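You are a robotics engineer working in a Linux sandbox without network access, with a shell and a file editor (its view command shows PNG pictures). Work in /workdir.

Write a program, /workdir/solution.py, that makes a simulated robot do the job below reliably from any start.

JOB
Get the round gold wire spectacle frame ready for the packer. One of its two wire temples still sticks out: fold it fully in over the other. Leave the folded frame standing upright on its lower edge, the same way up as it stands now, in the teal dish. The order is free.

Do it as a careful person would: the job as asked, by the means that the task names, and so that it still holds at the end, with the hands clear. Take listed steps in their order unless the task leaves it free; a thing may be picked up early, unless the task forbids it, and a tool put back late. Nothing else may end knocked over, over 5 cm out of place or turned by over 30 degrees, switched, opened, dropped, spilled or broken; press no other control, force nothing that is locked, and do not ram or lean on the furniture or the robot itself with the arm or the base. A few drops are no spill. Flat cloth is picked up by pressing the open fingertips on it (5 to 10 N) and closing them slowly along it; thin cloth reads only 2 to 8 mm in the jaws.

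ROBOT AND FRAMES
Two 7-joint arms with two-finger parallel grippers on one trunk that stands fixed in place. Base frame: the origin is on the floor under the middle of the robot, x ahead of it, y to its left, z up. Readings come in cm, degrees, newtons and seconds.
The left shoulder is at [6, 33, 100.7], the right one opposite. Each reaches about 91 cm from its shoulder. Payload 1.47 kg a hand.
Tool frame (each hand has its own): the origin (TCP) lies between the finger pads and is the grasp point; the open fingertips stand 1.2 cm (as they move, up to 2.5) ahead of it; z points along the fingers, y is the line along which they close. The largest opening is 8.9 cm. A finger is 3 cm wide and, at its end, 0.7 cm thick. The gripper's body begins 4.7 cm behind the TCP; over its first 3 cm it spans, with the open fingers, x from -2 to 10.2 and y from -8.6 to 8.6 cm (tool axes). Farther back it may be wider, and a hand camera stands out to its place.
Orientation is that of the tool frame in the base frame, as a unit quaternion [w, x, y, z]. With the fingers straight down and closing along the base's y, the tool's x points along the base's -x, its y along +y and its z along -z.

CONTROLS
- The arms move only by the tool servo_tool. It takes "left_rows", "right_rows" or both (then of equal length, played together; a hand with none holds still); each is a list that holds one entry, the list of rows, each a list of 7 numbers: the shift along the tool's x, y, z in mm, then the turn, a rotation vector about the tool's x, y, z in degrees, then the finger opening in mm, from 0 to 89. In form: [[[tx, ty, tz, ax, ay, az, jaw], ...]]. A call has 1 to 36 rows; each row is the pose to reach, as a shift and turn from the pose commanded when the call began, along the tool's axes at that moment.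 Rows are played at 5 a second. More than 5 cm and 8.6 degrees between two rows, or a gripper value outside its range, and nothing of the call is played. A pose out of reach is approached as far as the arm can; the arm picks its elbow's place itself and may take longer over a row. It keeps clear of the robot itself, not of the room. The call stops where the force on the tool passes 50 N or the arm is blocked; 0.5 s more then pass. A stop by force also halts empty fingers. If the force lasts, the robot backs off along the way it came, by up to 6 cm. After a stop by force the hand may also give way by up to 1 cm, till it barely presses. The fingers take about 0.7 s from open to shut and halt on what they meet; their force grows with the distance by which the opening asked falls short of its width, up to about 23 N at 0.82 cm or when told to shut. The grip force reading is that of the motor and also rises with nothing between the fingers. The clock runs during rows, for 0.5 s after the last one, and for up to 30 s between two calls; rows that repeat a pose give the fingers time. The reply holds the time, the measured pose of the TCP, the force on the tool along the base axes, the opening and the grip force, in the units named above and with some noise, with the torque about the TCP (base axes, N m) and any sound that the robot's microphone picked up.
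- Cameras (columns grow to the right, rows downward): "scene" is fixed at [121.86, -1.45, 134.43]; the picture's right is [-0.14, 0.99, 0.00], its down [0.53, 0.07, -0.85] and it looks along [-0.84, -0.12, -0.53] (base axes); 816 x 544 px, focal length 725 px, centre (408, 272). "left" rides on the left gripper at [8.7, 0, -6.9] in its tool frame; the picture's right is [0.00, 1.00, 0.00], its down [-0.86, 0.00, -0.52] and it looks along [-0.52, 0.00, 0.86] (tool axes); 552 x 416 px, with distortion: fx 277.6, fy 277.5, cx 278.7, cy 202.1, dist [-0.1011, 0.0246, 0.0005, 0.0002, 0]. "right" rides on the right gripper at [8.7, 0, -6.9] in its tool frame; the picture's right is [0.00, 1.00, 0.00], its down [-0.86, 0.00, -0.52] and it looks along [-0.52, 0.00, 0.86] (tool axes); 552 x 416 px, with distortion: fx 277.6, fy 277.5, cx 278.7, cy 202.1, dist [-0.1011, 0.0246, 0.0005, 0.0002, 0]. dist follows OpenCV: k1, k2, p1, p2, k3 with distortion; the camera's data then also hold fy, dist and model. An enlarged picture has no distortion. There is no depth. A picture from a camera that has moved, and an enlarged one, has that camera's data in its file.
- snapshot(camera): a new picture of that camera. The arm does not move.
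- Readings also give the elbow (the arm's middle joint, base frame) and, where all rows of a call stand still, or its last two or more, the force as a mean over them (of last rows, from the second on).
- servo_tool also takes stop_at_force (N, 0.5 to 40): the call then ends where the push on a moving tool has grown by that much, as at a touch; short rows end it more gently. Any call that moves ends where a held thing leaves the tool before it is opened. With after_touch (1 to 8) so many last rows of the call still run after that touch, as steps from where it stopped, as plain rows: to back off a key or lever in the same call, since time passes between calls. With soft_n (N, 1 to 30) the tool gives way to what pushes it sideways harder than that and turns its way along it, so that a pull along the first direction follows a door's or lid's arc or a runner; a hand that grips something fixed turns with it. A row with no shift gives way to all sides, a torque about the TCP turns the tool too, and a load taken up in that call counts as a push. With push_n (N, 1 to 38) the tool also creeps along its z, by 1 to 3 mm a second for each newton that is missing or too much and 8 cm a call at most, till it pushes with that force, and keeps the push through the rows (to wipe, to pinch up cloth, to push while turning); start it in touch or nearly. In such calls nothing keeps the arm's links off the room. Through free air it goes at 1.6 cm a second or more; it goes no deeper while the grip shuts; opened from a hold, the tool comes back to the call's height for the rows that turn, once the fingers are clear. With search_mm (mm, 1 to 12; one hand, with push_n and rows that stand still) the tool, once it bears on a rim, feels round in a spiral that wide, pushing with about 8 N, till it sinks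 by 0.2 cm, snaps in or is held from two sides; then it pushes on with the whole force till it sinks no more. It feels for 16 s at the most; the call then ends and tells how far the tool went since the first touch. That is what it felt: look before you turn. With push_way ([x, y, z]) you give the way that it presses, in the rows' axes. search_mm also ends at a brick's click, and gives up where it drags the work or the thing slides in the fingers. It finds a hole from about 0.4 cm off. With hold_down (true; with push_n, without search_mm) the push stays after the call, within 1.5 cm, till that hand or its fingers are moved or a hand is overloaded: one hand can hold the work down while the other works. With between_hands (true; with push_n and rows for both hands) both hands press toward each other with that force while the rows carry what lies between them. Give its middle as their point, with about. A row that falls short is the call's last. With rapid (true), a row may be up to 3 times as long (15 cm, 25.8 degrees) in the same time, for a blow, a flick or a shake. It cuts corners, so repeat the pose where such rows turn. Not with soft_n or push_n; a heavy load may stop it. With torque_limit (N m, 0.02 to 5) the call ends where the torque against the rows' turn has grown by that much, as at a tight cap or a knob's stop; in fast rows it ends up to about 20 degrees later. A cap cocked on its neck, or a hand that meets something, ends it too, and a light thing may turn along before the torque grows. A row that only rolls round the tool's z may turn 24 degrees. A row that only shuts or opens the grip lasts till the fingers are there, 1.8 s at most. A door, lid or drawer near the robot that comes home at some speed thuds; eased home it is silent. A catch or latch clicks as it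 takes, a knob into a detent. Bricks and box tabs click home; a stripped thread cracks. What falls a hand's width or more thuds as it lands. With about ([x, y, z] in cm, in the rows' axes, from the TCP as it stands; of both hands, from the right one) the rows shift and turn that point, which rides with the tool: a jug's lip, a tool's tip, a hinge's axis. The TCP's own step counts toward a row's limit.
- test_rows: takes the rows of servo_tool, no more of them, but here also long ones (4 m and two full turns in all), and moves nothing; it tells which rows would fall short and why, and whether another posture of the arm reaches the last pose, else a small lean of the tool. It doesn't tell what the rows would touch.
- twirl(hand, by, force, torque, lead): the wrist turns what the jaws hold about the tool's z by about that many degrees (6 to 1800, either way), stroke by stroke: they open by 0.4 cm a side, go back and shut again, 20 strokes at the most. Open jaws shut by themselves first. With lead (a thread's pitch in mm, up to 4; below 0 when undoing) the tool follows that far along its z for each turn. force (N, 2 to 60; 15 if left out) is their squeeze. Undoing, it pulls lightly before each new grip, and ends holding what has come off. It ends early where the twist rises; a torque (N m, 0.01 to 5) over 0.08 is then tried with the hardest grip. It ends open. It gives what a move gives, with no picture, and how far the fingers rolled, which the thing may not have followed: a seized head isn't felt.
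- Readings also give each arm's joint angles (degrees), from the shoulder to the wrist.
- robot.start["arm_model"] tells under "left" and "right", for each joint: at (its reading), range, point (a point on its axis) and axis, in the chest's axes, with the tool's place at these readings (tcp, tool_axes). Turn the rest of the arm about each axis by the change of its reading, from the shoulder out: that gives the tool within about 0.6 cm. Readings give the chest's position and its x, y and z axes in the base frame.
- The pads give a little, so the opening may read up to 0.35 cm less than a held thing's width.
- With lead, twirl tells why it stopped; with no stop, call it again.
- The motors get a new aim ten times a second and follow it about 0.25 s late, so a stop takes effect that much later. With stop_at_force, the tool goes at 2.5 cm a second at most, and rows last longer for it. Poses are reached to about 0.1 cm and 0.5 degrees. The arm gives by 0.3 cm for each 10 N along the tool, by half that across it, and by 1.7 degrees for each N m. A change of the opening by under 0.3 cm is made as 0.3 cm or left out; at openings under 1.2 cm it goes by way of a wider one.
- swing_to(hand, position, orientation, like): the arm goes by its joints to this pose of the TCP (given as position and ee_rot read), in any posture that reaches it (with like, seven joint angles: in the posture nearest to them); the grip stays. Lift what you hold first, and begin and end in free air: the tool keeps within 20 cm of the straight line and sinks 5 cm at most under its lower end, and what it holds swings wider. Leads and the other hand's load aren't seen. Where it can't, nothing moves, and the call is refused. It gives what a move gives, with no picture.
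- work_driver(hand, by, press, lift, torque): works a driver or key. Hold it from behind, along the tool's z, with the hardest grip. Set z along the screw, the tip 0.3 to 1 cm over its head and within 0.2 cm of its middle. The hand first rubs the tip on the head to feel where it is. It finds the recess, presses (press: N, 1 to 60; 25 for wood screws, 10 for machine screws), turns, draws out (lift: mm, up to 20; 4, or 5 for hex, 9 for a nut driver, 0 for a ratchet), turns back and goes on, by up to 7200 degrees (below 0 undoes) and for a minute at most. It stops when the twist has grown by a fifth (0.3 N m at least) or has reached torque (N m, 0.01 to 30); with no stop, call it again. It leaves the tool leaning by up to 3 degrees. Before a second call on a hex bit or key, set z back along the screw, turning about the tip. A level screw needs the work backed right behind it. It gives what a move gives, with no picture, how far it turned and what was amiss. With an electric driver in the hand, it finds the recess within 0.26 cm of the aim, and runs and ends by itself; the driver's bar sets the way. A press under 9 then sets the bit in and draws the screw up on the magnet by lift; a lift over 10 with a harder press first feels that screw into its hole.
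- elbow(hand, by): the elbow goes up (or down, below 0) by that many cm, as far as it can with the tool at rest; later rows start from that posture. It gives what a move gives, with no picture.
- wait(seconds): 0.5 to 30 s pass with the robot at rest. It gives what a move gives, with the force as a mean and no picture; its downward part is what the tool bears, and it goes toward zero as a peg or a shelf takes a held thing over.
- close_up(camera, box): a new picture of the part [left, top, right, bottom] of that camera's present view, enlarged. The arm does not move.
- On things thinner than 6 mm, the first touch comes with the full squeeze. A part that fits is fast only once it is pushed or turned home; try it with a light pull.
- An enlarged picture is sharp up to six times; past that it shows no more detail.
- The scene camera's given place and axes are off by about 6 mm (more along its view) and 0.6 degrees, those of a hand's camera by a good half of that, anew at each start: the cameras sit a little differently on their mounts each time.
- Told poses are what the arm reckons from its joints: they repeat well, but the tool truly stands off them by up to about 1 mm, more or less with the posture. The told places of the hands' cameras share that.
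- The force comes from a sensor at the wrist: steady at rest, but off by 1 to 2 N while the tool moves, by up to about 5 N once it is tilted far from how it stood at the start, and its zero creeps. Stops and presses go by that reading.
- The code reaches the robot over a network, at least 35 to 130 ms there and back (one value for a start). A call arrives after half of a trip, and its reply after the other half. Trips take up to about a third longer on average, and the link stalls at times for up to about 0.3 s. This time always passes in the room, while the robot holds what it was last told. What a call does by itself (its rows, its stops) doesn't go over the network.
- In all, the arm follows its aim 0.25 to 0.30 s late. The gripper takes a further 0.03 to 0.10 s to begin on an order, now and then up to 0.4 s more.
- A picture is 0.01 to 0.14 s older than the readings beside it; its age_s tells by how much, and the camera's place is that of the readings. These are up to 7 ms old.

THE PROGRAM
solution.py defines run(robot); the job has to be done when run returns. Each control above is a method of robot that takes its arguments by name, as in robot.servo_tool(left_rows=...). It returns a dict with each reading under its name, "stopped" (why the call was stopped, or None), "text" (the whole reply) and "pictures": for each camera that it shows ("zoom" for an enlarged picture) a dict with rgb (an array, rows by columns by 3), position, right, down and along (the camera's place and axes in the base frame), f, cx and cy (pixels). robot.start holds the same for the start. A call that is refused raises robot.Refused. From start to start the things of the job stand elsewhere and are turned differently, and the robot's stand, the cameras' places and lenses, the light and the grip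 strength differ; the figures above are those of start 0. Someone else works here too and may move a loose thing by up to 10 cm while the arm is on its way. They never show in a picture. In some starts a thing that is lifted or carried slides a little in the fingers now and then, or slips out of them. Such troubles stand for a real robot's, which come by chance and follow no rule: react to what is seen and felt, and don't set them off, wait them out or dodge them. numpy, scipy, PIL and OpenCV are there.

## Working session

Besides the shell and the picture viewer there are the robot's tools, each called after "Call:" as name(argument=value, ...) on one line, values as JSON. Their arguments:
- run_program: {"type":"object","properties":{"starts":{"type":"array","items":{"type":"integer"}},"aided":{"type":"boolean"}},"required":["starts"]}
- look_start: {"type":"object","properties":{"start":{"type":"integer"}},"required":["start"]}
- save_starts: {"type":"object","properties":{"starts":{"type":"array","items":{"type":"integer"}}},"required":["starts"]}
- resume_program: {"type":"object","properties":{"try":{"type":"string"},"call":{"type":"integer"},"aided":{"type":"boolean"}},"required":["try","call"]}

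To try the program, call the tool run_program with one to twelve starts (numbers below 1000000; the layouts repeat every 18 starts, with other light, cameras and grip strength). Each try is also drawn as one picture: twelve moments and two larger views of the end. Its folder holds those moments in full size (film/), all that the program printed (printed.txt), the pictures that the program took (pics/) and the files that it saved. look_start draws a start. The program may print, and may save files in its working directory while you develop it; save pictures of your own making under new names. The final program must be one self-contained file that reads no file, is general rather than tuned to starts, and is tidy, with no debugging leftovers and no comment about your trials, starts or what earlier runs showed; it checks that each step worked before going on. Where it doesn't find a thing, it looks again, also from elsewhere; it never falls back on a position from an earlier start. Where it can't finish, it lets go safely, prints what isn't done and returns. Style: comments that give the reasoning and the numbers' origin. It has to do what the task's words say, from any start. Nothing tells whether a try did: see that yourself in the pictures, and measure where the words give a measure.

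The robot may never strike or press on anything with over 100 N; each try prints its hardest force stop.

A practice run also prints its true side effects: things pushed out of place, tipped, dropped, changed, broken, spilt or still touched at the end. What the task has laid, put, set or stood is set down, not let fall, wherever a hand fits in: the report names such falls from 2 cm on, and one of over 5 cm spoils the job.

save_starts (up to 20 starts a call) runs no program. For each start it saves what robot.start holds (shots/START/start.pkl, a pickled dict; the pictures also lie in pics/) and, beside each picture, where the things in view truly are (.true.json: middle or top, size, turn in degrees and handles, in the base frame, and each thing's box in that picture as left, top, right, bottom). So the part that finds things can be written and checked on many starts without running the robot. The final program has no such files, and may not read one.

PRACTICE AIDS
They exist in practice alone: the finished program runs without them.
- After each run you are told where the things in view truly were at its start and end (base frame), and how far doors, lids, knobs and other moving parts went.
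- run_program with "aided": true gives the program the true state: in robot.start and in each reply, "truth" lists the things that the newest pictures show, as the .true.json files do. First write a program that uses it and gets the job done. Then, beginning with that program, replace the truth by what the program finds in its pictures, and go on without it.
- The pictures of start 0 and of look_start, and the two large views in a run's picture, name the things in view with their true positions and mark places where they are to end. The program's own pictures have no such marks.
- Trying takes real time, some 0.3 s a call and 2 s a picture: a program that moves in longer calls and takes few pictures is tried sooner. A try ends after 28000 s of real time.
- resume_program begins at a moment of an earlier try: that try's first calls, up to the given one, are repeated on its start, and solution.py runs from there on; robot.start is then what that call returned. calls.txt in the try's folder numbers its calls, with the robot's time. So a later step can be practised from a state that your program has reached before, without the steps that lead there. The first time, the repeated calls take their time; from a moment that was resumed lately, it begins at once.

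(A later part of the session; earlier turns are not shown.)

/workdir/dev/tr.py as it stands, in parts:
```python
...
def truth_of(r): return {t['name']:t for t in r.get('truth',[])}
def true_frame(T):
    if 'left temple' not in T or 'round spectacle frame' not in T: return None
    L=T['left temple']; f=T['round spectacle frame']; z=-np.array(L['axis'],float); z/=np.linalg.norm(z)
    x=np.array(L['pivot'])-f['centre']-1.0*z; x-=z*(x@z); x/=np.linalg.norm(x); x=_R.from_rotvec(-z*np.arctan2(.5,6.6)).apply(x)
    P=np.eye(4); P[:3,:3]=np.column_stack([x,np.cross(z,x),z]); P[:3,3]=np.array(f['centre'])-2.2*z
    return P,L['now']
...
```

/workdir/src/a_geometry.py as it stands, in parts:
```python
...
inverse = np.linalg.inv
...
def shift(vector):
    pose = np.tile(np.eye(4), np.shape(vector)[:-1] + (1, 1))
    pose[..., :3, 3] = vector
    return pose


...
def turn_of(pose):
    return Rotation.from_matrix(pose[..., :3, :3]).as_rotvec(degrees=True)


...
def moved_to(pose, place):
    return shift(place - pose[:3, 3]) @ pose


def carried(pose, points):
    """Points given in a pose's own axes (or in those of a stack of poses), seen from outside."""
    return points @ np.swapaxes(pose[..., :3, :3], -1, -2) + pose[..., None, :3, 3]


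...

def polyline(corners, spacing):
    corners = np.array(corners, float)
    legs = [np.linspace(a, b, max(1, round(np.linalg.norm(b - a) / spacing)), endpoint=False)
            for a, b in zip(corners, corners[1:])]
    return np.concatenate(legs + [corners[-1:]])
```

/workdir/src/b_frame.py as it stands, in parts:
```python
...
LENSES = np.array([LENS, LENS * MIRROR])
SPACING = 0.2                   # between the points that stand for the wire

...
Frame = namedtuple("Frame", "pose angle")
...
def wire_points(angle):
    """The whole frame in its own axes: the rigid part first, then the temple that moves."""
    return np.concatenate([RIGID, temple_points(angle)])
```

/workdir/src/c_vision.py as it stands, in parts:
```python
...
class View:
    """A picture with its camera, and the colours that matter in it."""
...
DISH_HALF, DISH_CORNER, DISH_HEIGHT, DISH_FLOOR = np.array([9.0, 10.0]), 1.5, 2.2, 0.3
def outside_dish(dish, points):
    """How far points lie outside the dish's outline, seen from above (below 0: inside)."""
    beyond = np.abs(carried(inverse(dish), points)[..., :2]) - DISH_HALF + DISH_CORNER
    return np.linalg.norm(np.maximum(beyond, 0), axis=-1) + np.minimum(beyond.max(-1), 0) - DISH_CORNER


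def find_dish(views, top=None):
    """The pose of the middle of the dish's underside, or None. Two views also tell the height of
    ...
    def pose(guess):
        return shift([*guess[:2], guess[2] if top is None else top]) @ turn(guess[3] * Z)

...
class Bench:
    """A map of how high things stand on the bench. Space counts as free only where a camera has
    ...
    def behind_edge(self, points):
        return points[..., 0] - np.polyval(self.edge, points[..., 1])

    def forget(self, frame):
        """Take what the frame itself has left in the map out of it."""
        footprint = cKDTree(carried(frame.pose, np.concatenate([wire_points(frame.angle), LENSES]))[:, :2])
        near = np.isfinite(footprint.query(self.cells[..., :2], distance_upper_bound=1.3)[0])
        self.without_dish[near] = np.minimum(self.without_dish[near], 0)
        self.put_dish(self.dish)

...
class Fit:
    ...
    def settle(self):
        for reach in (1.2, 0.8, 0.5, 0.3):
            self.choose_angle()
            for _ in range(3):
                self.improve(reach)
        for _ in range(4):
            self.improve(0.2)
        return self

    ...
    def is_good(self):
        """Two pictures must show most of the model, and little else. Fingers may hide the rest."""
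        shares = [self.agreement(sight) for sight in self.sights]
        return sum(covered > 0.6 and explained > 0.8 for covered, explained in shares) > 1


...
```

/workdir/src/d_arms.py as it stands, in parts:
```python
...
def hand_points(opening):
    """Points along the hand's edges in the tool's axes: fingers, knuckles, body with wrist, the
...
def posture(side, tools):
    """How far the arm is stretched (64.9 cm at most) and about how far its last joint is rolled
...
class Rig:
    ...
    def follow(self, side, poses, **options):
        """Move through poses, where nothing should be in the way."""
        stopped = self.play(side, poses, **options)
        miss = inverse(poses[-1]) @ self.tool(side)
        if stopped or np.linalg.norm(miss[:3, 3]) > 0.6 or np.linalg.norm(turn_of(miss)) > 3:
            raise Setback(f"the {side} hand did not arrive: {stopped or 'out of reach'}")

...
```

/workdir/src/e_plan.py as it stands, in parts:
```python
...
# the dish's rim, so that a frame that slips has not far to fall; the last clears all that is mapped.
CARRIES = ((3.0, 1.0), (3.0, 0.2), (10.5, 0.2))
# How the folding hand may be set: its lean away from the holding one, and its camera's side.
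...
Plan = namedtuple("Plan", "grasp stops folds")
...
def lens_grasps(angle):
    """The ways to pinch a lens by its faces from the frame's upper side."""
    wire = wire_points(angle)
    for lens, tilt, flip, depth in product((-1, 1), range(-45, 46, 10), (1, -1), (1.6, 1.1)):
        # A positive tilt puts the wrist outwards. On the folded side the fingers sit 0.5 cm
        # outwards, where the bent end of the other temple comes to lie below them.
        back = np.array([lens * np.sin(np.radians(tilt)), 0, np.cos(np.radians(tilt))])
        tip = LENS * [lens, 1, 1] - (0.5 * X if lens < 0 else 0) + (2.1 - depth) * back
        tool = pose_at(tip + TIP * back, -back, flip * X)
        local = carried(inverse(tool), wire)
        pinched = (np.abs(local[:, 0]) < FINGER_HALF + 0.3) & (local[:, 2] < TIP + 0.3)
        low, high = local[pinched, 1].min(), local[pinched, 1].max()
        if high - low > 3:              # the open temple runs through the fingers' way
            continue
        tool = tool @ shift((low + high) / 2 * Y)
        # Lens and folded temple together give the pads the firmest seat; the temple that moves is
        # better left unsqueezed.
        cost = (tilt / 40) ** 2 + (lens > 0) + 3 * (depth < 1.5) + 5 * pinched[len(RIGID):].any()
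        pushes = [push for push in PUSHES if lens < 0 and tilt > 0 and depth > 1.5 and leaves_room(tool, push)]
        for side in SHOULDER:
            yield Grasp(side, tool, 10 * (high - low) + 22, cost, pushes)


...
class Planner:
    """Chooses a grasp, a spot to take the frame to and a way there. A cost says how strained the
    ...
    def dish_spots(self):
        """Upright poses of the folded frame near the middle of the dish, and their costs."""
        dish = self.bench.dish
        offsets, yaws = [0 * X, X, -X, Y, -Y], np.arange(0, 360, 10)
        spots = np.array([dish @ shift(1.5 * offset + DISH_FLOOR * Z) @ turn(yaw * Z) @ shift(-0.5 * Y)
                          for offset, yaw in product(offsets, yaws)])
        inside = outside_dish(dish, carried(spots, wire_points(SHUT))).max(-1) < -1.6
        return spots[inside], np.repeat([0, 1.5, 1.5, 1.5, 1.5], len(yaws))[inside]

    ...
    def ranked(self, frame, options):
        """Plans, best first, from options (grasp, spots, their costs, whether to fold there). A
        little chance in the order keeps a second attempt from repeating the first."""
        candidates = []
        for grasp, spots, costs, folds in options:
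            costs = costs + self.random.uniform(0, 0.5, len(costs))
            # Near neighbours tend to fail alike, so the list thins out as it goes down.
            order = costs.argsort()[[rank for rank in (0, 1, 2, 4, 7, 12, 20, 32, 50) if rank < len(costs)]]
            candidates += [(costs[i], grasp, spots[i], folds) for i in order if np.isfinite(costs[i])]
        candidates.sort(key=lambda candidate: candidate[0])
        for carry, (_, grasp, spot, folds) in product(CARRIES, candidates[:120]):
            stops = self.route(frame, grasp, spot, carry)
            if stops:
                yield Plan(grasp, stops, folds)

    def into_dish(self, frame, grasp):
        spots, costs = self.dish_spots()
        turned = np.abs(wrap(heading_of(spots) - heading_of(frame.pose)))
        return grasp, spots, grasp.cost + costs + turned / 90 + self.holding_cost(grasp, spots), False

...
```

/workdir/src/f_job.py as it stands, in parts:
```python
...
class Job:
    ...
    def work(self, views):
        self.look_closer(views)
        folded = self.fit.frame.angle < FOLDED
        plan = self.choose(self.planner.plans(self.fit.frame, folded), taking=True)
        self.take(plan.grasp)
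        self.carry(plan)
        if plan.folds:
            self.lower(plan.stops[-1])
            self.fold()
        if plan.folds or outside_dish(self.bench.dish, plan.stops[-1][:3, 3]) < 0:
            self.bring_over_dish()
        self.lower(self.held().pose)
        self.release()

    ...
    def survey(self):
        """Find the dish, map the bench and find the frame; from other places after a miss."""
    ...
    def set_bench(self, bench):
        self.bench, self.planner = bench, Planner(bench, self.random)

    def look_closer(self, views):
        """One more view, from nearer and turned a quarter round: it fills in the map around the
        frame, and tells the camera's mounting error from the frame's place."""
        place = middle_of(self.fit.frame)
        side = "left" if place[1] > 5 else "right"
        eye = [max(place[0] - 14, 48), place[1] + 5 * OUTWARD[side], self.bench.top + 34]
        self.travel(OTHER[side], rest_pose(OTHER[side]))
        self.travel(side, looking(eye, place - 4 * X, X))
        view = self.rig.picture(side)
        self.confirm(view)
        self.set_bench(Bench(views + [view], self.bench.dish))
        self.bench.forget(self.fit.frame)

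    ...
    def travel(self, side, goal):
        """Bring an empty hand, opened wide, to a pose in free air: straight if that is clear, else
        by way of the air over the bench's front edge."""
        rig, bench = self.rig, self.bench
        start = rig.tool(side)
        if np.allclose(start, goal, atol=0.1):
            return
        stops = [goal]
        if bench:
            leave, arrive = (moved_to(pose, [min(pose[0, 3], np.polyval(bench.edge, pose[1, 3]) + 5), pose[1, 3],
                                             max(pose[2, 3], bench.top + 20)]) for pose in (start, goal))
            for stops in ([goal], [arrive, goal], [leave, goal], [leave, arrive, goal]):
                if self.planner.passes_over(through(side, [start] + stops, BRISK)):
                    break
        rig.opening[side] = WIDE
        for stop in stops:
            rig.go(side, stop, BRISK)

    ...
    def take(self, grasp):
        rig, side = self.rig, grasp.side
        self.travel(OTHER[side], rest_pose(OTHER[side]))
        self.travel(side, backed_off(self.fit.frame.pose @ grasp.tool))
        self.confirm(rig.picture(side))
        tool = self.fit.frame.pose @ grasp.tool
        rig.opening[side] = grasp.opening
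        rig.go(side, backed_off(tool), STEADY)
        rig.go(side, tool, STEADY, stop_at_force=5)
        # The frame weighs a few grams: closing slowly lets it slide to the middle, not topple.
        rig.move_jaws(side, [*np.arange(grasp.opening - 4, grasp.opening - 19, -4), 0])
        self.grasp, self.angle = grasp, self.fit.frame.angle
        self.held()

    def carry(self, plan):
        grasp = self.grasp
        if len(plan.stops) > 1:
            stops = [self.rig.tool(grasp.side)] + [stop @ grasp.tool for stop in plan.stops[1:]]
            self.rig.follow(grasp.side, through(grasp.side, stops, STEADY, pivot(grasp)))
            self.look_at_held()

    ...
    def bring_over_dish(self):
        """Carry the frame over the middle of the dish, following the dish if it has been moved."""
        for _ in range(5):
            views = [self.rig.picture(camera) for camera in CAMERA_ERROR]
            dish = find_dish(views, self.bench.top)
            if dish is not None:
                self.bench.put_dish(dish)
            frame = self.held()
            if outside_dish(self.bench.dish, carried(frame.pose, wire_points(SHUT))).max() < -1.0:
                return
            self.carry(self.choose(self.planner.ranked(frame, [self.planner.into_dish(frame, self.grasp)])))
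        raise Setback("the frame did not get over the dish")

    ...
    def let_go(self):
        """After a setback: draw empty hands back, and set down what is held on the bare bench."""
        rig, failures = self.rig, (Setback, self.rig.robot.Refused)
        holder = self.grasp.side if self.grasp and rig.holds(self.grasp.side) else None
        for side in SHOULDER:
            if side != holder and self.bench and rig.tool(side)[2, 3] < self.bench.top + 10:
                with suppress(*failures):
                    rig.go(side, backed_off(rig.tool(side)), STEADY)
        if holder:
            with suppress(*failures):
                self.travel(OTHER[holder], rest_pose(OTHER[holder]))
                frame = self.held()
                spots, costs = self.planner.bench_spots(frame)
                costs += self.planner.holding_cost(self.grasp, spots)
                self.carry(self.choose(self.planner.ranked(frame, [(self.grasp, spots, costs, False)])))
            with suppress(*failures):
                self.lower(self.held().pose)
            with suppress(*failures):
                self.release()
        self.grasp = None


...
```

```bash
cd /workdir && cat > dev/ed.py <<'E'
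class Ed:
    def __init__(s,p): s.p='/workdir/src/'+p if '/' not in p else p; s.s=open(s.p).read()
    def rep(s,a,b):
        assert s.s.count(a)==1,(s.s.count(a),a)
        s.s=s.s.replace(a,b); open(s.p,'w').write(s.s)
    def between(s,a,b,new):
        i=s.s.index(a); j=s.s.index(b,i) if b else len(s.s); s.s=s.s[:i]+new+s.s[j:]; open(s.p,'w').write(s.s)
E
cd dev && python3 - <<'E'
from ed import Ed
e=Ed('c_vision.py')
e.rep('''    def forget(self, frame):''','''    def top_under(self, frame):
        """The height of the bench's top by the frame that rests on it. This is surer than by the
        dish, and errs as the grasp does, so that a lift counted from it comes out right."""
        points = carried(frame.pose, wire_points(frame.angle))
        points = points[self.behind_edge(points) > 1.5]
        feet = points[:, 2] - WIRE_RADIUS - DISH_FLOOR * (outside_dish(self.dish, points) < 0)
        return np.clip(feet.min(), self.top - 1.8, self.top + 1.8) if feet.size else self.top

    def forget(self, frame):''')
e.rep("covered > 0.6 and explained > 0.8","covered > 0.6 and explained > 0.7")
e=Ed('b_frame.py')
e.rep("SPACING = 0.2 ","WIRE_RADIUS = 0.14\nSPACING = 0.2 ")
e=Ed('e_plan.py')
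e.rep('''        dish = self.bench.dish
        offsets''','''        dish = moved_to(self.bench.dish, [*self.bench.dish[:2, 3], self.bench.top])
        offsets''')
e.rep("CARRIES = ((3.0, 1.0), (3.0, 0.2), (10.5, 0.2))","CARRIES = ((3.2, 1.0), (3.2, 0.2), (10.5, 0.2))")
e.rep("cost = (tilt / 40) ** 2 +","cost = (tilt / 35) ** 4 +")
e=Ed('f_job.py')
e.rep('''        self.set_bench(Bench(views + [view], self.bench.dish))
''','''        dish = find_dish(views + [view], self.bench.top_under(self.fit.frame))
        self.set_bench(Bench(views + [view], self.bench.dish if dish is None else dish))
''')
e.rep('''        self.take(plan.grasp)
        self.carry(plan)
''','''        planned_top = self.bench.top
        self.take(plan.grasp)
        self.carry(shift((self.bench.top - planned_top) * Z) @ plan.stops)
''')
e.rep('''        tool = self.fit.frame.pose @ grasp.tool
        rig.opening''','''        self.bench.top = self.bench.top_under(self.fit.frame)
        tool = self.fit.frame.pose @ grasp.tool
        rig.opening''')
e.rep('''    def carry(self, plan):
        grasp = self.grasp
        if len(plan.stops) > 1:
            stops = [self.rig.tool(grasp.side)] + [stop @ grasp.tool for stop in plan.stops[1:]]
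''','''    def carry(self, stops):
        grasp = self.grasp
        if len(stops) > 1:
            stops = [self.rig.tool(grasp.side), *(stops[1:] @ grasp.tool)]
''')
e.rep("self.planner.into_dish(frame, self.grasp)])))","self.planner.into_dish(frame, self.grasp)])).stops)")
e.rep("(self.grasp, spots, costs, False)])))","(self.grasp, spots, costs, False)])).stops)")
e.rep("for _ in range(5):\n            views","for _ in range(3):\n            views")
e.rep("if np.allclose(start, goal, atol=0.1):","if is_near(start, goal):")
e=Ed('e_plan.py')
e.rep("yield Plan(grasp, stops, folds)","yield Plan(grasp, np.array(stops), folds)")
e=Ed('d_arms.py')
e.rep('''        miss = inverse(poses[-1]) @ self.tool(side)
        if stopped or np.linalg.norm(miss[:3, 3]) > 0.6 or np.linalg.norm(turn_of(miss)) > 3:
''','''        if stopped or not is_near(self.tool(side), poses[-1]):
''')
e=Ed('a_geometry.py')
e.rep('''def polyline(''','''def is_near(pose, other):
    miss = inverse(pose) @ other
    return np.linalg.norm(miss[:3, 3]) < 0.6 and np.linalg.norm(turn_of(miss)) < 3


def polyline(''')
E
cat > t4.py <<'E'
import pickle,glob,time,sys
exec(''.join(open(f'/workdir/src/{n}.py').read() for n in('a_geometry','b_frame','c_vision','d_arms','e_plan')))
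from tr import *
np.set_printoptions(suppress=True,linewidth=200)
def gs(g): return f"{g.side} lens{np.sign(g.tool[0,3]):+.0f} tilt{np.degrees(np.arctan2(-g.tool[0,2],-g.tool[2,2])):.0f} flip{np.sign(g.tool[0,0]):+.0f} open{g.opening:.0f} c{g.cost:.1f}"
for f in sys.argv[1:]:
    s=pickle.load(open(f'/workdir/runs/{f}/survey.pkl','rb')); T=truth_of(s['start'])
    V=[View(c,s[c]) for c in('left','right','scene')]
    d=find_dish(V,80.); b=Bench(V,d); fr=Frame(*true_frame(T)); b.forget(fr); pl=Planner(b,np.random.default_rng(0)); print(b.edge,b.top_under(fr))
    for g in lens_grasps(90):
        t=fr.pose@g.tool
        if g.side=='right' and g.tool[0,3]>0:
            P=carried(t,hand_points(g.opening)); low=P[P[:,2]<80.4]
            print(gs(g),np.round(posture('right',t)),np.round(t[:3,2],2),'max x of low pts',np.round(low[low[:,0].argmax()],1))
E
python3 t4.py 007_start35
```

```text
[-0.00271882 55.05832276] 79.92588931207969
right lens+1 tilt-45 flip+1 open33 c3.7 [ 51. 168.] [-0.13  0.98 -0.14] max x of low pts [ 64.3 -52.6  79.4]
right lens+1 tilt-45 flip+1 open33 c6.7 [ 51. 167.] [-0.13  0.98 -0.14] max x of low pts [ 64.4 -53.1  79.5]
right lens+1 tilt-45 flip-1 open33 c3.7 [ 51. -12.] [-0.13  0.98 -0.14] max x of low pts [ 69.3 -33.2  78.8]
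right lens+1 tilt-45 flip-1 open33 c6.7 [ 51. -13.] [-0.13  0.98 -0.14] max x of low pts [ 69.3 -33.7  78.8]
right lens+1 tilt-35 flip+1 open33 c2.0 [ 46. 175.] [ 0.04  0.99 -0.17] max x of low pts [ 61.  -32.5  80. ]
right lens+1 tilt-35 flip+1 open33 c5.0 [ 46. 174.] [ 0.04  0.99 -0.17] max x of low pts [ 61.  -33.   80.1]
right lens+1 tilt-35 flip-1 open33 c2.0 [46. -5.] [ 0.04  0.99 -0.17] max x of low pts [ 67.1 -29.9  78.6]
right lens+1 tilt-35 flip-1 open33 c5.0 [46. -6.] [ 0.04  0.99 -0.17] max x of low pts [ 67.1 -30.4  78.7]
right lens+1 tilt-25 flip+1 open31 c1.3 [  41. -178.] [ 0.21  0.96 -0.19] max x of low pts [ 58.9 -33.2  80.4]
right lens+1 tilt-25 flip+1 open31 c4.3 [  41. -178.] [ 0.21  0.96 -0.19] max x of low pts [ 57.2 -29.2  80.1]
right lens+1 tilt-25 flip-1 open31 c1.3 [41.  2.] [ 0.21  0.96 -0.19] max x of low pts [ 65.3 -31.7  79.1]
right lens+1 tilt-25 flip-1 open31 c4.3 [41.  2.] [ 0.21  0.96 -0.19] max x of low pts [ 65.2 -32.2  79.2]
right lens+1 tilt-15 flip+1 open31 c1.0 [  36. -170.] [ 0.38  0.9  -0.21] max x of low pts [ 56.8 -21.3  79. ]
right lens+1 tilt-15 flip+1 open31 c4.0 [  36. -170.] [ 0.38  0.9  -0.21] max x of low pts [ 56.6 -21.7  79.1]
right lens+1 tilt-15 flip-1 open31 c1.0 [36. 10.] [ 0.38  0.9  -0.21] max x of low pts [ 63.2 -33.2  79.7]
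right lens+1 tilt-15 flip-1 open31 c4.0 [36. 10.] [ 0.38  0.9  -0.21] max x of low pts [ 63.  -33.6  79.8]
right lens+1 tilt-5 flip+1 open31 c1.0 [  32. -160.] [ 0.53  0.82 -0.22] max x of low pts [ 56.6 -21.5  79.1]
right lens+1 tilt-5 flip+1 open31 c4.0 [  32. -161.] [ 0.53  0.82 -0.22] max x of low pts [ 56.4 -21.9  79.2]
right lens+1 tilt-5 flip-1 open31 c1.0 [32. 20.] [ 0.53  0.82 -0.22] max x of low pts [ 60.9 -34.2  80.2]
right lens+1 tilt-5 flip-1 open31 c4.0 [32. 19.] [ 0.53  0.82 -0.22] max x of low pts [ 60.6 -34.7  80.3]
right lens+1 tilt5 flip+1 open31 c1.0 [  29. -149.] [ 0.67  0.71 -0.22] max x of low pts [ 56.4 -21.6  79.1]
right lens+1 tilt5 flip+1 open31 c4.0 [  29. -149.] [ 0.67  0.71 -0.22] max x of low pts [ 56.1 -22.   79.2]
right lens+1 tilt5 flip-1 open31 c1.0 [29. 31.] [ 0.67  0.71 -0.22] max x of low pts [ 56.4 -21.6  79.1]
right lens+1 tilt5 flip-1 open31 c4.0 [29. 31.] [ 0.67  0.71 -0.22] max x of low pts [ 56.1 -22.   79.2]
right lens+1 tilt15 flip+1 open31 c1.0 [  27. -135.] [ 0.78  0.58 -0.22] max x of low pts [ 56.2 -21.7  79.2]
right lens+1 tilt15 flip+1 open25 c4.0 [  27. -136.] [ 0.78  0.58 -0.22] max x of low pts [ 55.9 -21.9  79.9]
right lens+1 tilt15 flip-1 open31 c1.0 [27. 45.] [ 0.78  0.58 -0.22] max x of low pts [ 56.2 -21.7  79.2]
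right lens+1 tilt15 flip-1 open25 c4.0 [27. 44.] [ 0.78  0.58 -0.22] max x of low pts [ 55.9 -21.9  79.9]
right lens+1 tilt25 flip+1 open25 c1.3 [  27. -118.] [ 0.88  0.44 -0.21] max x of low pts [ 56.  -21.7  79.8]
right lens+1 tilt25 flip+1 open25 c4.3 [  26. -119.] [ 0.88  0.44 -0.21] max x of low pts [ 55.5 -21.9  79.9]
right lens+1 tilt25 flip-1 open25 c1.3 [27. 62.] [ 0.88  0.44 -0.21] max x of low pts [ 56.  -21.7  79.8]
right lens+1 tilt25 flip-1 open25 c4.3 [26. 61.] [ 0.88  0.44 -0.21] max x of low pts [ 55.5 -21.9  79.9]
right lens+1 tilt35 flip+1 open25 c2.0 [  27. -100.] [ 0.94  0.28 -0.19] max x of low pts [ 55.7 -21.7  79.8]
right lens+1 tilt35 flip+1 open25 c5.0 [  26. -100.] [ 0.94  0.28 -0.19] max x of low pts [ 55.2 -21.8  79.9]
right lens+1 tilt35 flip-1 open25 c2.0 [27. 80.] [ 0.94  0.28 -0.19] max x of low pts [ 55.7 -21.7  79.8]
right lens+1 tilt35 flip-1 open25 c5.0 [26. 80.] [ 0.94  0.28 -0.19] max x of low pts [ 55.2 -21.8  79.9]
```

```bash
cd /workdir; ls; ls src dev runs; wc -l src/*; cat src/a_geometry.py src/b_frame.py
```

```text
dev
my
pics
runs
shots
solution.py
src
start0
dev:
build.sh
cal0.pkl
ed.py
env.py
exp1.py
exp2.py
exp3.py
exp4.py
feat.py
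gather.py
hooks.py
lib0.py
lib1.py
modelfit.py
mont.py
t1.py
t1b.py
t2.py
t3.py
t4.py
tr.py
tri.py

runs:
002_start0
004_start13
005_start13
006_start1
006_start10
006_start11
006_start12
006_start15
006_start16
006_start2
006_start3
006_start4
006_start5
006_start6
006_start9
007_start18
007_start24
007_start35
008_start22
008_start25
008_start27
008_start30
008_start32
008_start34
009_start31
009_start36

src:
a_geometry.py
b_frame.py
c_vision.py
d_arms.py
e_plan.py
f_job.py
   94 src/a_geometry.py
   41 src/b_frame.py
  370 src/c_vision.py
  172 src/d_arms.py
  210 src/e_plan.py
  274 src/f_job.py
 1161 total
"""Fold the open temple of a wire spectacle frame and stand the frame upright in the teal dish.

One hand pinches the lens on the folded side and holds the frame just clear of the bench while the
other sweeps the open temple in with its shut fingers. The first hand then carries the frame low
into the dish and sets it down by touch. Every round starts with a fresh look at the bench and does
whatever is still missing, so the same loop checks the result and recovers from a slip or from a
thing that was moved.

Lengths are in cm and angles in degrees; jaw openings are in mm, as the robot takes them. A pose is
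a 4 x 4 matrix in the base frame; most helpers also take stacks of them.
"""
from collections import namedtuple
from contextlib import suppress
from itertools import islice, product

import cv2
import numpy as np
from scipy import linalg, ndimage, optimize
from scipy.spatial import cKDTree
from scipy.spatial.transform import Rotation


class Setback(Exception):
    """A step did not work out: let go, look again and plan anew."""


# ---------------------------------------------------------------------------------------- geometry

X, Y, Z = np.eye(3)
inverse = np.linalg.inv


def unit(vector):
    return np.asarray(vector, float) / np.linalg.norm(vector, axis=-1, keepdims=True)


def wrap(angle):
    return (angle + 180) % 360 - 180


def shift(vector):
    pose = np.tile(np.eye(4), np.shape(vector)[:-1] + (1, 1))
    pose[..., :3, 3] = vector
    return pose


def turn(rotation_vector):
    pose = shift(np.zeros_like(rotation_vector))
    pose[..., :3, :3] = Rotation.from_rotvec(rotation_vector, degrees=True).as_matrix()
    return pose


def turn_of(pose):
    return Rotation.from_matrix(pose[..., :3, :3]).as_rotvec(degrees=True)


def pose_at(place, z, x_towards):
    """The pose at a place with this z axis, its x axis as near to x_towards as can be."""
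    z = unit(z)
    y = unit(np.cross(z, x_towards))
    pose = shift(place)
    pose[:3, :3] = np.column_stack([np.cross(y, z), y, z])
    return pose


def moved_to(pose, place):
    return shift(place - pose[:3, 3]) @ pose


def carried(pose, points):
    """Points given in a pose's own axes (or in those of a stack of poses), seen from outside."""
    return points @ np.swapaxes(pose[..., :3, :3], -1, -2) + pose[..., None, :3, 3]


def tilt_of(pose):
    return np.degrees(np.arccos(np.clip(pose[2, 2], -1, 1)))


def heading_of(pose):
    return np.degrees(np.arctan2(pose[..., 1, 0], pose[..., 0, 0]))


def is_near(pose, other):
    miss = inverse(pose) @ other
    return np.linalg.norm(miss[:3, 3]) < 0.6 and np.linalg.norm(turn_of(miss)) < 3


def polyline(corners, spacing):
    corners = np.array(corners, float)
    legs = [np.linspace(a, b, max(1, round(np.linalg.norm(b - a) / spacing)), endpoint=False)
            for a, b in zip(corners, corners[1:])]
    return np.concatenate(legs + [corners[-1:]])


# ------------------------------------------------------------------------------- the frame's shape
# Measured on enlarged pictures. The origin lies between the feet of the two rims, x runs towards
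# the hinge of the open temple, y backwards and z up. The temple's angle is 0 along the front.

OPEN, SHUT = 90.0, 8.0          # the temple's two stops; shut, it lies just behind the other one
HINGE = np.array([6.62, 0.5, 3.2])
LENS = np.array([3.45, -0.33, 2.21])
MIDDLE = np.array([0, 0, 2.2])
MIRROR = np.array([-1, 1, 1])
LENSES = np.array([LENS, LENS * MIRROR])
WIRE_RADIUS = 0.14
SPACING = 0.2                   # between the points that stand for the wire


def rim_curve():
    angle = np.linspace(0, 2 * np.pi, 72, endpoint=False)
    out = 2.44 * np.cos(angle) * (1 + 0.059 * np.sin(angle) + 0.038 * np.sin(angle) ** 2)
    up = 2.07 * np.sin(angle) * (1 + 0.038 * np.cos(angle) ** 2)
    return LENS + np.column_stack([out, 0.077 * out + 0.013 * out ** 2, up])


HALF_FRONT = [rim_curve(),
              polyline([[1.01, -0.42, 3.02], [0.5, -0.56, 3.39], [0, -0.56, 3.39]], SPACING),
              polyline([[5.88, -0.1, 3.17], [6.64, 0.02, 3.2], HINGE], SPACING)]
TEMPLE = polyline([[0, 0, 0], [-8.26, 0, 0], [-9.88, 0, -0.75], [-12.17, 0, -2.82]], SPACING)
RIGID_CURVES = HALF_FRONT + [curve * MIRROR for curve in HALF_FRONT + [HINGE + TEMPLE]]
RIGID = np.concatenate(RIGID_CURVES)
RIGID_TANGENTS = np.concatenate([np.gradient(curve, axis=0) for curve in RIGID_CURVES])

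Frame = namedtuple("Frame", "pose angle")


def temple_points(angle):
    return HINGE + carried(turn(-angle * Z), TEMPLE)


def wire_points(angle):
    """The whole frame in its own axes: the rigid part first, then the temple that moves."""
    return np.concatenate([RIGID, temple_points(angle)])
```

```bash
cd /workdir; cat src/c_vision.py
```

```text
# ---------------------------------------------------------------------------------------- pictures

class View:
    """A picture with its camera, and the colours that matter in it."""

    def __init__(self, camera, picture):
        self.camera = camera
        self.eye = np.array(picture["position"], float)
        self.axes = np.column_stack([picture["right"], picture["down"], picture["along"]])
        self.focal = picture["f"]
        self.centre = np.array([picture["cx"], picture["cy"]])
        self.barrel = picture.get("dist", np.zeros(2))[:2]
        self.size = np.array(picture["rgb"].shape[1::-1])
        red, green, blue = cv2.split(cv2.GaussianBlur(picture["rgb"].astype(np.float32), (0, 0), 0.8))
        # Ratios of colours hardly change with light or shadow. Green over red is 0.26 or more on
        # the bench and in the dish, 0.11 at most on the floor and on black and grey things. Blue
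        # over green is 0.1 higher in the dish than on the bench, whatever the camera's cast.
        greenish = (green - red) / (green + red + 10) > 0.18
        bluish = (blue - green) / (blue + green + 10)
        bench_blue = np.percentile(bluish[greenish], 20) if greenish.any() else 0
        self.teal = greenish & (bluish > bench_blue + 0.06)
        self.green = greenish & ~self.teal
        # Red over blue is about 0.25 on the wire, 0 on grey and below 0 on the bench and the dish.
        self.warmth = (red - blue) / (red + green + blue + 20)

    def stretch(self, flat):
        square = np.sum(flat ** 2, -1, keepdims=True)
        return 1 + self.barrel[0] * square + self.barrel[1] * square ** 2

    def pixels(self, points):
        local = (points - self.eye) @ self.axes
        flat = local[..., :2] / np.maximum(local[..., 2:], 0.1)
        return self.centre + self.focal * flat * self.stretch(flat)

    def flat(self, pixels):
        """Where pixels lie on the undistorted picture plane 1 cm before the camera."""
        flat = seen = (pixels - self.centre) / self.focal
        for _ in range(6):
            flat = seen / self.stretch(flat)
        return flat

    def rays(self, pixels):
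        return self.flat(pixels) @ self.axes[:, :2].T + self.axes[:, 2]

    def pixels_per_cm(self, point):
        return self.focal / max((point - self.eye) @ self.axes[:, 2], 1)

    def sample(self, image, points, outside=0):
        """The image's values where these points appear."""
        pixels = self.pixels(points)
        inside = np.all((pixels >= 0) & (pixels < self.size), -1)
        column, row = np.moveaxis(np.clip(pixels, 0, self.size - 1).astype(int), -1, 0)
        return np.where(inside, image[row, column], outside)

    def ridges(self, width):
        """How much warmer each pixel is than its surroundings, for streaks under `width` pixels.
        Broad yellow things (pads, tape, buttons) and their fringes count for nothing."""
        broad = cv2.morphologyEx(self.warmth, cv2.MORPH_OPEN, disc(width))
        return np.where(cv2.dilate(broad, disc(width)) < 0.15, self.warmth - broad, 0)


def disc(width):
    return cv2.getStructuringElement(cv2.MORPH_ELLIPSE, (int(width) | 1,) * 2)


def grown(mask, width):
    return cv2.dilate(mask.astype(np.uint8), disc(width)) > 0


def pixels_of(mask, most=400):
    pixels = np.argwhere(mask)[:, ::-1] + 0.5
    return pixels[::len(pixels) // most + 1]


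def meeting_point(eyes, rays):
    """The point nearest to several lines of sight, and by how much they miss it on average."""
    across = np.array([np.eye(3) - np.outer(ray, ray) for ray in unit(rays)])
    point = np.linalg.lstsq(across.sum(0), np.einsum("nij,nj->i", across, eyes), rcond=None)[0]
    return point, np.linalg.norm(np.einsum("nij,nj->ni", across, point - eyes), axis=1).mean()


# ---------------------------------------------------------------------------------------- the dish

DISH_HALF, DISH_CORNER, DISH_HEIGHT, DISH_FLOOR = np.array([9.0, 10.0]), 1.5, 2.2, 0.3


def outside_dish(dish, points):
    """How far points lie outside the dish's outline, seen from above (below 0: inside)."""
    beyond = np.abs(carried(inverse(dish), points)[..., :2]) - DISH_HALF + DISH_CORNER
    return np.linalg.norm(np.maximum(beyond, 0), axis=-1) + np.minimum(beyond.max(-1), 0) - DISH_CORNER


def find_dish(views, top=None):
    """The pose of the middle of the dish's underside, or None. Two views also tell the height of
    the bench's top; where that is given, one is enough.

    Wherever teal borders on bench green, the line of sight just grazes the dish."""
    eyes, middles, edges = [], [], []
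    for view in views:
        patches, _ = ndimage.label(ndimage.binary_opening(view.teal, disc(5)))
        areas = np.bincount(patches.ravel())[1:]
        if areas.size and areas.max() > 600:
            patch = ndimage.binary_fill_holes(patches == areas.argmax() + 1)
            border = patch & grown(~patch, 3) & grown(ndimage.binary_opening(view.green, disc(5)), 5)
            if border.sum() > 40:
                eyes.append(view.eye)
                middles.append(view.rays(pixels_of(patch).mean(0)))
                edges.append(view.rays(pixels_of(border, 150)))
    if len(eyes) < (2 if top is None else 1):
        return None

    def pose(guess):
        return shift([*guess[:2], guess[2] if top is None else top]) @ turn(guess[3] * Z)

    def misses(guess):
        dish = pose(guess)
        heights = dish[2, 3] + np.linspace(0, DISH_HEIGHT, 5)[:, None, None]
        return np.concatenate([outside_dish(dish, eye + rays * (heights - eye[2]) / rays[:, 2:]).min(0)
                               for eye, rays in zip(eyes, edges)])

    if top is None:
        place = meeting_point(np.array(eyes), middles)[0] - DISH_HEIGHT / 2 * Z
    else:
        place = np.mean([eye + ray * (top - eye[2]) / ray[2] for eye, ray in zip(eyes, middles)], 0)
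    best = min((optimize.least_squares(misses, [*place, yaw], loss="cauchy", f_scale=0.5)
                for yaw in (0, 45, 90, 135)), key=lambda fit: fit.cost)
    return pose(best.x) if np.median(np.abs(best.fun)) < 0.8 else None


# --------------------------------------------------------------------------------------- the bench

class Bench:
    """A map of how high things stand on the bench. Space counts as free only where a camera has
    seen the bench's green through it, or before the bench's front edge."""

    CELL = 0.5
    CORNER = np.array([20.0, -85.0])        # the map covers all that the arms reach
    SHAPE = (180, 340)
    CARVED = 10.0                           # what is not seen to be lower may be of any height

    def __init__(self, views, dish):
        self.top = dish[2, 3]
        cells = self.CORNER + self.CELL * (np.moveaxis(np.indices(self.SHAPE), 0, -1) + 0.5)
        self.cells = np.dstack([cells, np.full(self.SHAPE, self.top)])
        height = np.full(self.SHAPE, np.inf)
        for view in views:
            if view.camera != "scene":      # its place is told too roughly for this
                free = self.free_pixels(view)
                for level in np.arange(self.CARVED, -0.5, -1.0):
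                    height[view.sample(free, self.cells + level * Z, False) & (height > level)] = level
        self.edge = self.front_edge(height == 0)
        height[self.behind_edge(self.cells) < 0] = -np.inf
        # The outer 2 cm of what hides the bench are taken to be no higher than that either.
        height[np.isposinf(height) & grown(height <= self.CARVED, 9)] = self.CARVED
        self.without_dish = height
        self.put_dish(dish)

    def behind_edge(self, points):
        return points[..., 0] - np.polyval(self.edge, points[..., 1])

    def top_under(self, frame):
        """The height of the bench's top by the frame that rests on it. This is surer than by the
        dish, and errs as the grasp does, so that a lift counted from it comes out right."""
        points = carried(frame.pose, wire_points(frame.angle))
        points = points[self.behind_edge(points) > 1.5]
        feet = points[:, 2] - WIRE_RADIUS - DISH_FLOOR * (outside_dish(self.dish, points) < 0)
        return np.clip(feet.min(), self.top - 1.8, self.top + 1.8) if feet.size else self.top

    def forget(self, frame):
        """Take what the frame itself has left in the map out of it."""
        footprint = cKDTree(carried(frame.pose, np.concatenate([wire_points(frame.angle), LENSES]))[:, :2])
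        near = np.isfinite(footprint.query(self.cells[..., :2], distance_upper_bound=1.3)[0])
        self.without_dish[near] = np.minimum(self.without_dish[near], 0)
        self.put_dish(self.dish)

    def put_dish(self, dish):
        outside = outside_dish(dish, self.cells)
        self.dish = dish
        self.height = np.select([outside < -1, outside < 0.7], [DISH_FLOOR, DISH_HEIGHT], self.without_dish)

    @staticmethod
    def free_pixels(view):
        """Bench and dish, with the gaps that the frame's own wire and lenses leave closed."""
        free = ndimage.binary_opening(view.green | view.teal, disc(3))
        wire = grown(view.ridges(5) > 0.05, 5) & grown(free, 5)
        gaps, _ = ndimage.label(~(free | wire))
        return (np.bincount(gaps.ravel()) < 250)[gaps] | (gaps == 0)

    def front_edge(self, bare):
        """The straight line x(y) along the bare cells that lie nearest to the robot."""
        bare = ndimage.binary_opening(bare, disc(7))
        seen = np.flatnonzero(bare.any(0))
        if not seen.size:
            raise Setback("the bench's top is not in view")
        x, y = self.cells[bare.argmax(0)[seen], seen, :2].T
        return optimize.least_squares(lambda line: np.polyval(line, y) + self.CELL / 2 - x,
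                                      [0, np.percentile(x, 25)], loss="cauchy", f_scale=0.3).x

    def around(self, points, margin):
        """The heights, over the bench's top, under each point and `margin` to all sides of it."""
        points = points[..., None, :] + margin * np.array([[0, 0, 0], X, -X, Y, -Y])
        index = np.clip((points[..., :2] - self.CORNER) / self.CELL, 0, np.subtract(self.SHAPE, 1))
        return self.height[tuple(np.moveaxis(index.astype(int), -1, 0))]

    def headroom(self, points, margin):
        """How far the lowest of these points stays above whatever lies within `margin` of it."""
        return (points[..., 2] - self.top - self.around(points, margin).max(-1)).min(-1)

    def is_bare(self, points, margin):
        return np.all(np.abs(self.around(points, margin)) < 0.1, (-2, -1))


# -------------------------------------------------------------------------------- finding the frame

def likely_places(views, bench, count=3):
    """The places on the bench where most views show thin warm streaks, best first."""
    cells = bench.cells + MIDDLE
    maps = []
    for view in views:
        ridges = view.ridges(view.pixels_per_cm(bench.dish[:3, 3]) + 4)
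        on_bench = cv2.blur((view.green | view.teal).astype(np.float32), (15, 15)) > 0.3
        streaks = view.sample((ridges > 0.03) & (view.warmth > 0) & on_bench, cells)
        maps.append(np.sqrt(ndimage.gaussian_filter(streaks.astype(float), 5 / bench.CELL)))
    evidence = np.sum(maps, 0) - 0.7 * np.max(maps, 0)      # one view alone proves little
    evidence[(bench.behind_edge(cells) > 38) | ~grown(bench.height <= DISH_HEIGHT, 9)] = 0    # out of reach
    places = []
    while len(places) < count and evidence.max() > 0.02:
        places.append(cells[np.unravel_index(evidence.argmax(), evidence.shape)])
        evidence[np.linalg.norm(cells - places[-1], axis=-1) < 14] = 0
    return places


class WireView:
    """The gold wire in an enlarged picture of the surroundings of a place."""

    def __init__(self, view, place):
        self.view = view
        self.scale = view.pixels_per_cm(place)
        gold = (view.ridges(0.9 * self.scale) > 0.09) & (view.warmth > 0.03)
        gold = ndimage.binary_opening(gold, np.ones((2, 2)))
        self.wire = view.flat(pixels_of(gold))
        self.length = gold.sum() / self.scale ** 2 / 0.25       # the wire is about 0.25 cm thick
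        self.distance = cv2.distanceTransform((~gold).astype(np.uint8), cv2.DIST_L2, 3) / self.scale


# The told places and axes of the cameras are off by this much, in cm and degrees, by the task.
CAMERA_ERROR = {"left": (0.3, 0.35), "right": (0.3, 0.35), "scene": (0.6, 0.6)}


class Fit:
    """The frame's pose and its temple's angle, fitted to the wire in several pictures. Each
    camera's small mounting error is fitted along with them, or carried on from an earlier fit."""

    def __init__(self, sights, frame, earlier=None):
        self.sights, self.frame = sights, frame
        if earlier:
            self.expected = earlier.errors
            self.firmness = inverse(inverse(earlier.normal)[7:, 7:])
        else:
            spread = np.array([[place] * 3 + [np.radians(aim)] * 3 for place, aim in CAMERA_ERROR.values()])
            self.expected, self.firmness = np.zeros_like(spread), np.diag(spread.ravel() ** -2)
        self.errors, self.normal = self.expected.copy(), None

    def local(self, sight, points):
        """Points in the axes of the camera as it really sits."""
        error = self.errors[list(CAMERA_ERROR).index(sight.view.camera)]
        local = (points - sight.view.eye) @ sight.view.axes
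        return local - error[:3] - np.cross(error[3:], local)

    def gaps(self, sight, points):
        """How far from the nearest gold each point appears."""
        view = sight.view
        return view.sample(sight.distance, view.eye + self.local(sight, points) @ view.axes.T, 9.0)

    def choose_angle(self):
        angles = np.arange(SHUT, OPEN + 1, 2.0)
        temples = carried(self.frame.pose, np.array([temple_points(angle) for angle in angles]))
        cost = sum(np.minimum(self.gaps(sight, temples), 0.5).mean(1) for sight in self.sights)
        self.frame = self.frame._replace(angle=angles[cost.argmin()])

    def matches(self, sight, points):
        """For each gold pixel, the nearest of the points and how far off that appears."""
        local = self.local(sight, points)
        distance, nearest = cKDTree(local[:, :2] / local[:, 2:]).query(sight.wire)
        return nearest, distance * local[nearest, 2], local[nearest]

    def improve(self, reach):
        """One Gauss-Newton step that draws the model onto the gold within about `reach` of it."""
        pose, angle = self.frame
        points = carried(pose, wire_points(angle))
        tangents = np.concatenate([RIGID_TANGENTS, np.gradient(temple_points(angle), axis=0)])
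        swing = np.cross(points - carried(pose, HINGE), pose[:3, 2])
        swing[:len(RIGID)] = 0
        # Unknowns: the frame's shift, its turn, the temple's angle, then the cameras' errors. The
        # first seven are only damped, to keep a step short where the pictures say nothing.
        normal = linalg.block_diag(np.diag([1] * 3 + [30] * 4), self.firmness)
        pull = np.concatenate([np.zeros(7), self.firmness @ (self.expected - self.errors).ravel()])
        for sight in self.sights:
            view = sight.view
            nearest, distance, local = self.matches(sight, points)
            # Only a miss across the wire counts: along the normal of the plane through eye and wire.
            across = unit(np.cross(local, tangents[nearest] @ pose[:3, :3].T @ view.axes) + 1e-9)
            miss = np.sum((sight.wire * local[:, 2:] - local[:, :2]) * across[:, :2], 1)
            outside = across @ view.axes.T
            slope = np.zeros((len(miss), len(pull)))
            slope[:, :3] = outside
            slope[:, 3:6] = np.cross(points[nearest] - pose[:3, 3], outside)
            slope[:, 6] = np.sum(swing[nearest] * outside, 1)
            first = 7 + 6 * list(CAMERA_ERROR).index(view.camera)
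            slope[:, first:first + 6] = -np.hstack([across, np.cross(local, across)])
            # A picture counts as some 20 readings good to 0.1 cm, as its pixels err together.
            weight = 20 / 0.1 ** 2 / max(len(miss), 100) / (1 + (distance / reach) ** 4) ** 2
            normal += slope.T * weight @ slope
            pull += slope.T * weight @ miss
        step = np.linalg.solve(normal, pull)
        self.normal = normal
        self.errors += step[7:].reshape(-1, 6)
        self.frame = Frame(moved_to(turn(np.degrees(step[3:6])) @ pose, pose[:3, 3] + step[:3]),
                           np.clip(angle + np.degrees(step[6]), 0, OPEN + 10))

    def settle(self):
        for reach in (1.2, 0.8, 0.5, 0.3):
            self.choose_angle()
            for _ in range(3):
                self.improve(reach)
        for _ in range(4):
            self.improve(0.2)
        return self

    def agreement(self, sight):
        """The share of the model that lies on gold, and the share of the gold near the frame that
        the model explains."""
        points = carried(self.frame.pose, wire_points(self.frame.angle))
        distance = self.matches(sight, points)[1]
        return (np.mean(self.gaps(sight, points) < 0.12),
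                np.sum(distance < 0.25) / max(np.sum(distance < 6), 20))

    def score(self):
        return np.mean([np.prod(self.agreement(sight)) for sight in self.sights])

    def is_good(self):
        """Two pictures must show most of the model, and little else. Fingers may hide the rest."""
        shares = [self.agreement(sight) for sight in self.sights]
        return sum(covered > 0.6 and explained > 0.7 for covered, explained in shares) > 1


def search_frame(sights, place):
    """The best fit over all the ways in which the frame can stand or lie near a place."""
    outline = RIGID[::4] - MIDDLE
    turns = [turn(yaw * Z) @ turn(roll * X) for yaw, roll in product(range(0, 360, 12), range(0, 360, 30))]
    shapes = place + carried(np.array(turns), outline)
    slides = np.array(list(product(np.arange(-8, 8.1, 0.5), repeat=2)))
    costs, rays = [], []
    for sight in sights:
        # Slide each shape over the picture to where it lies best on the gold.
        view, pad = sight.view, int(9 * sight.scale)
        gaps = np.pad(np.minimum(sight.distance, 0.8), pad, constant_values=0.8)
        stride = [1, gaps.shape[1]]
        offsets = np.round(slides * sight.scale).astype(int) @ stride
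        indices = (np.clip(view.pixels(shapes), 0, view.size - 1).astype(int) + pad) @ stride
        cost = np.array([gaps.ravel()[offsets[:, None] + index].mean(1) for index in indices])
        costs.append(cost.min(1))
        rays.append(view.rays(view.pixels(place) + slides[cost.argmin(1)] * sight.scale))
    eyes = np.array([sight.view.eye for sight in sights])
    middles, misses = zip(*(meeting_point(eyes, each) for each in np.stack(rays, 1)))
    ranking = np.argsort(np.mean(costs, 0) + 0.03 * np.minimum(misses, 2))
    return max((Fit(sights, Frame(shift(middles[i]) @ turns[i] @ shift(-MIDDLE), OPEN)).settle()
                for i in ranking[:16]), key=Fit.score)
```

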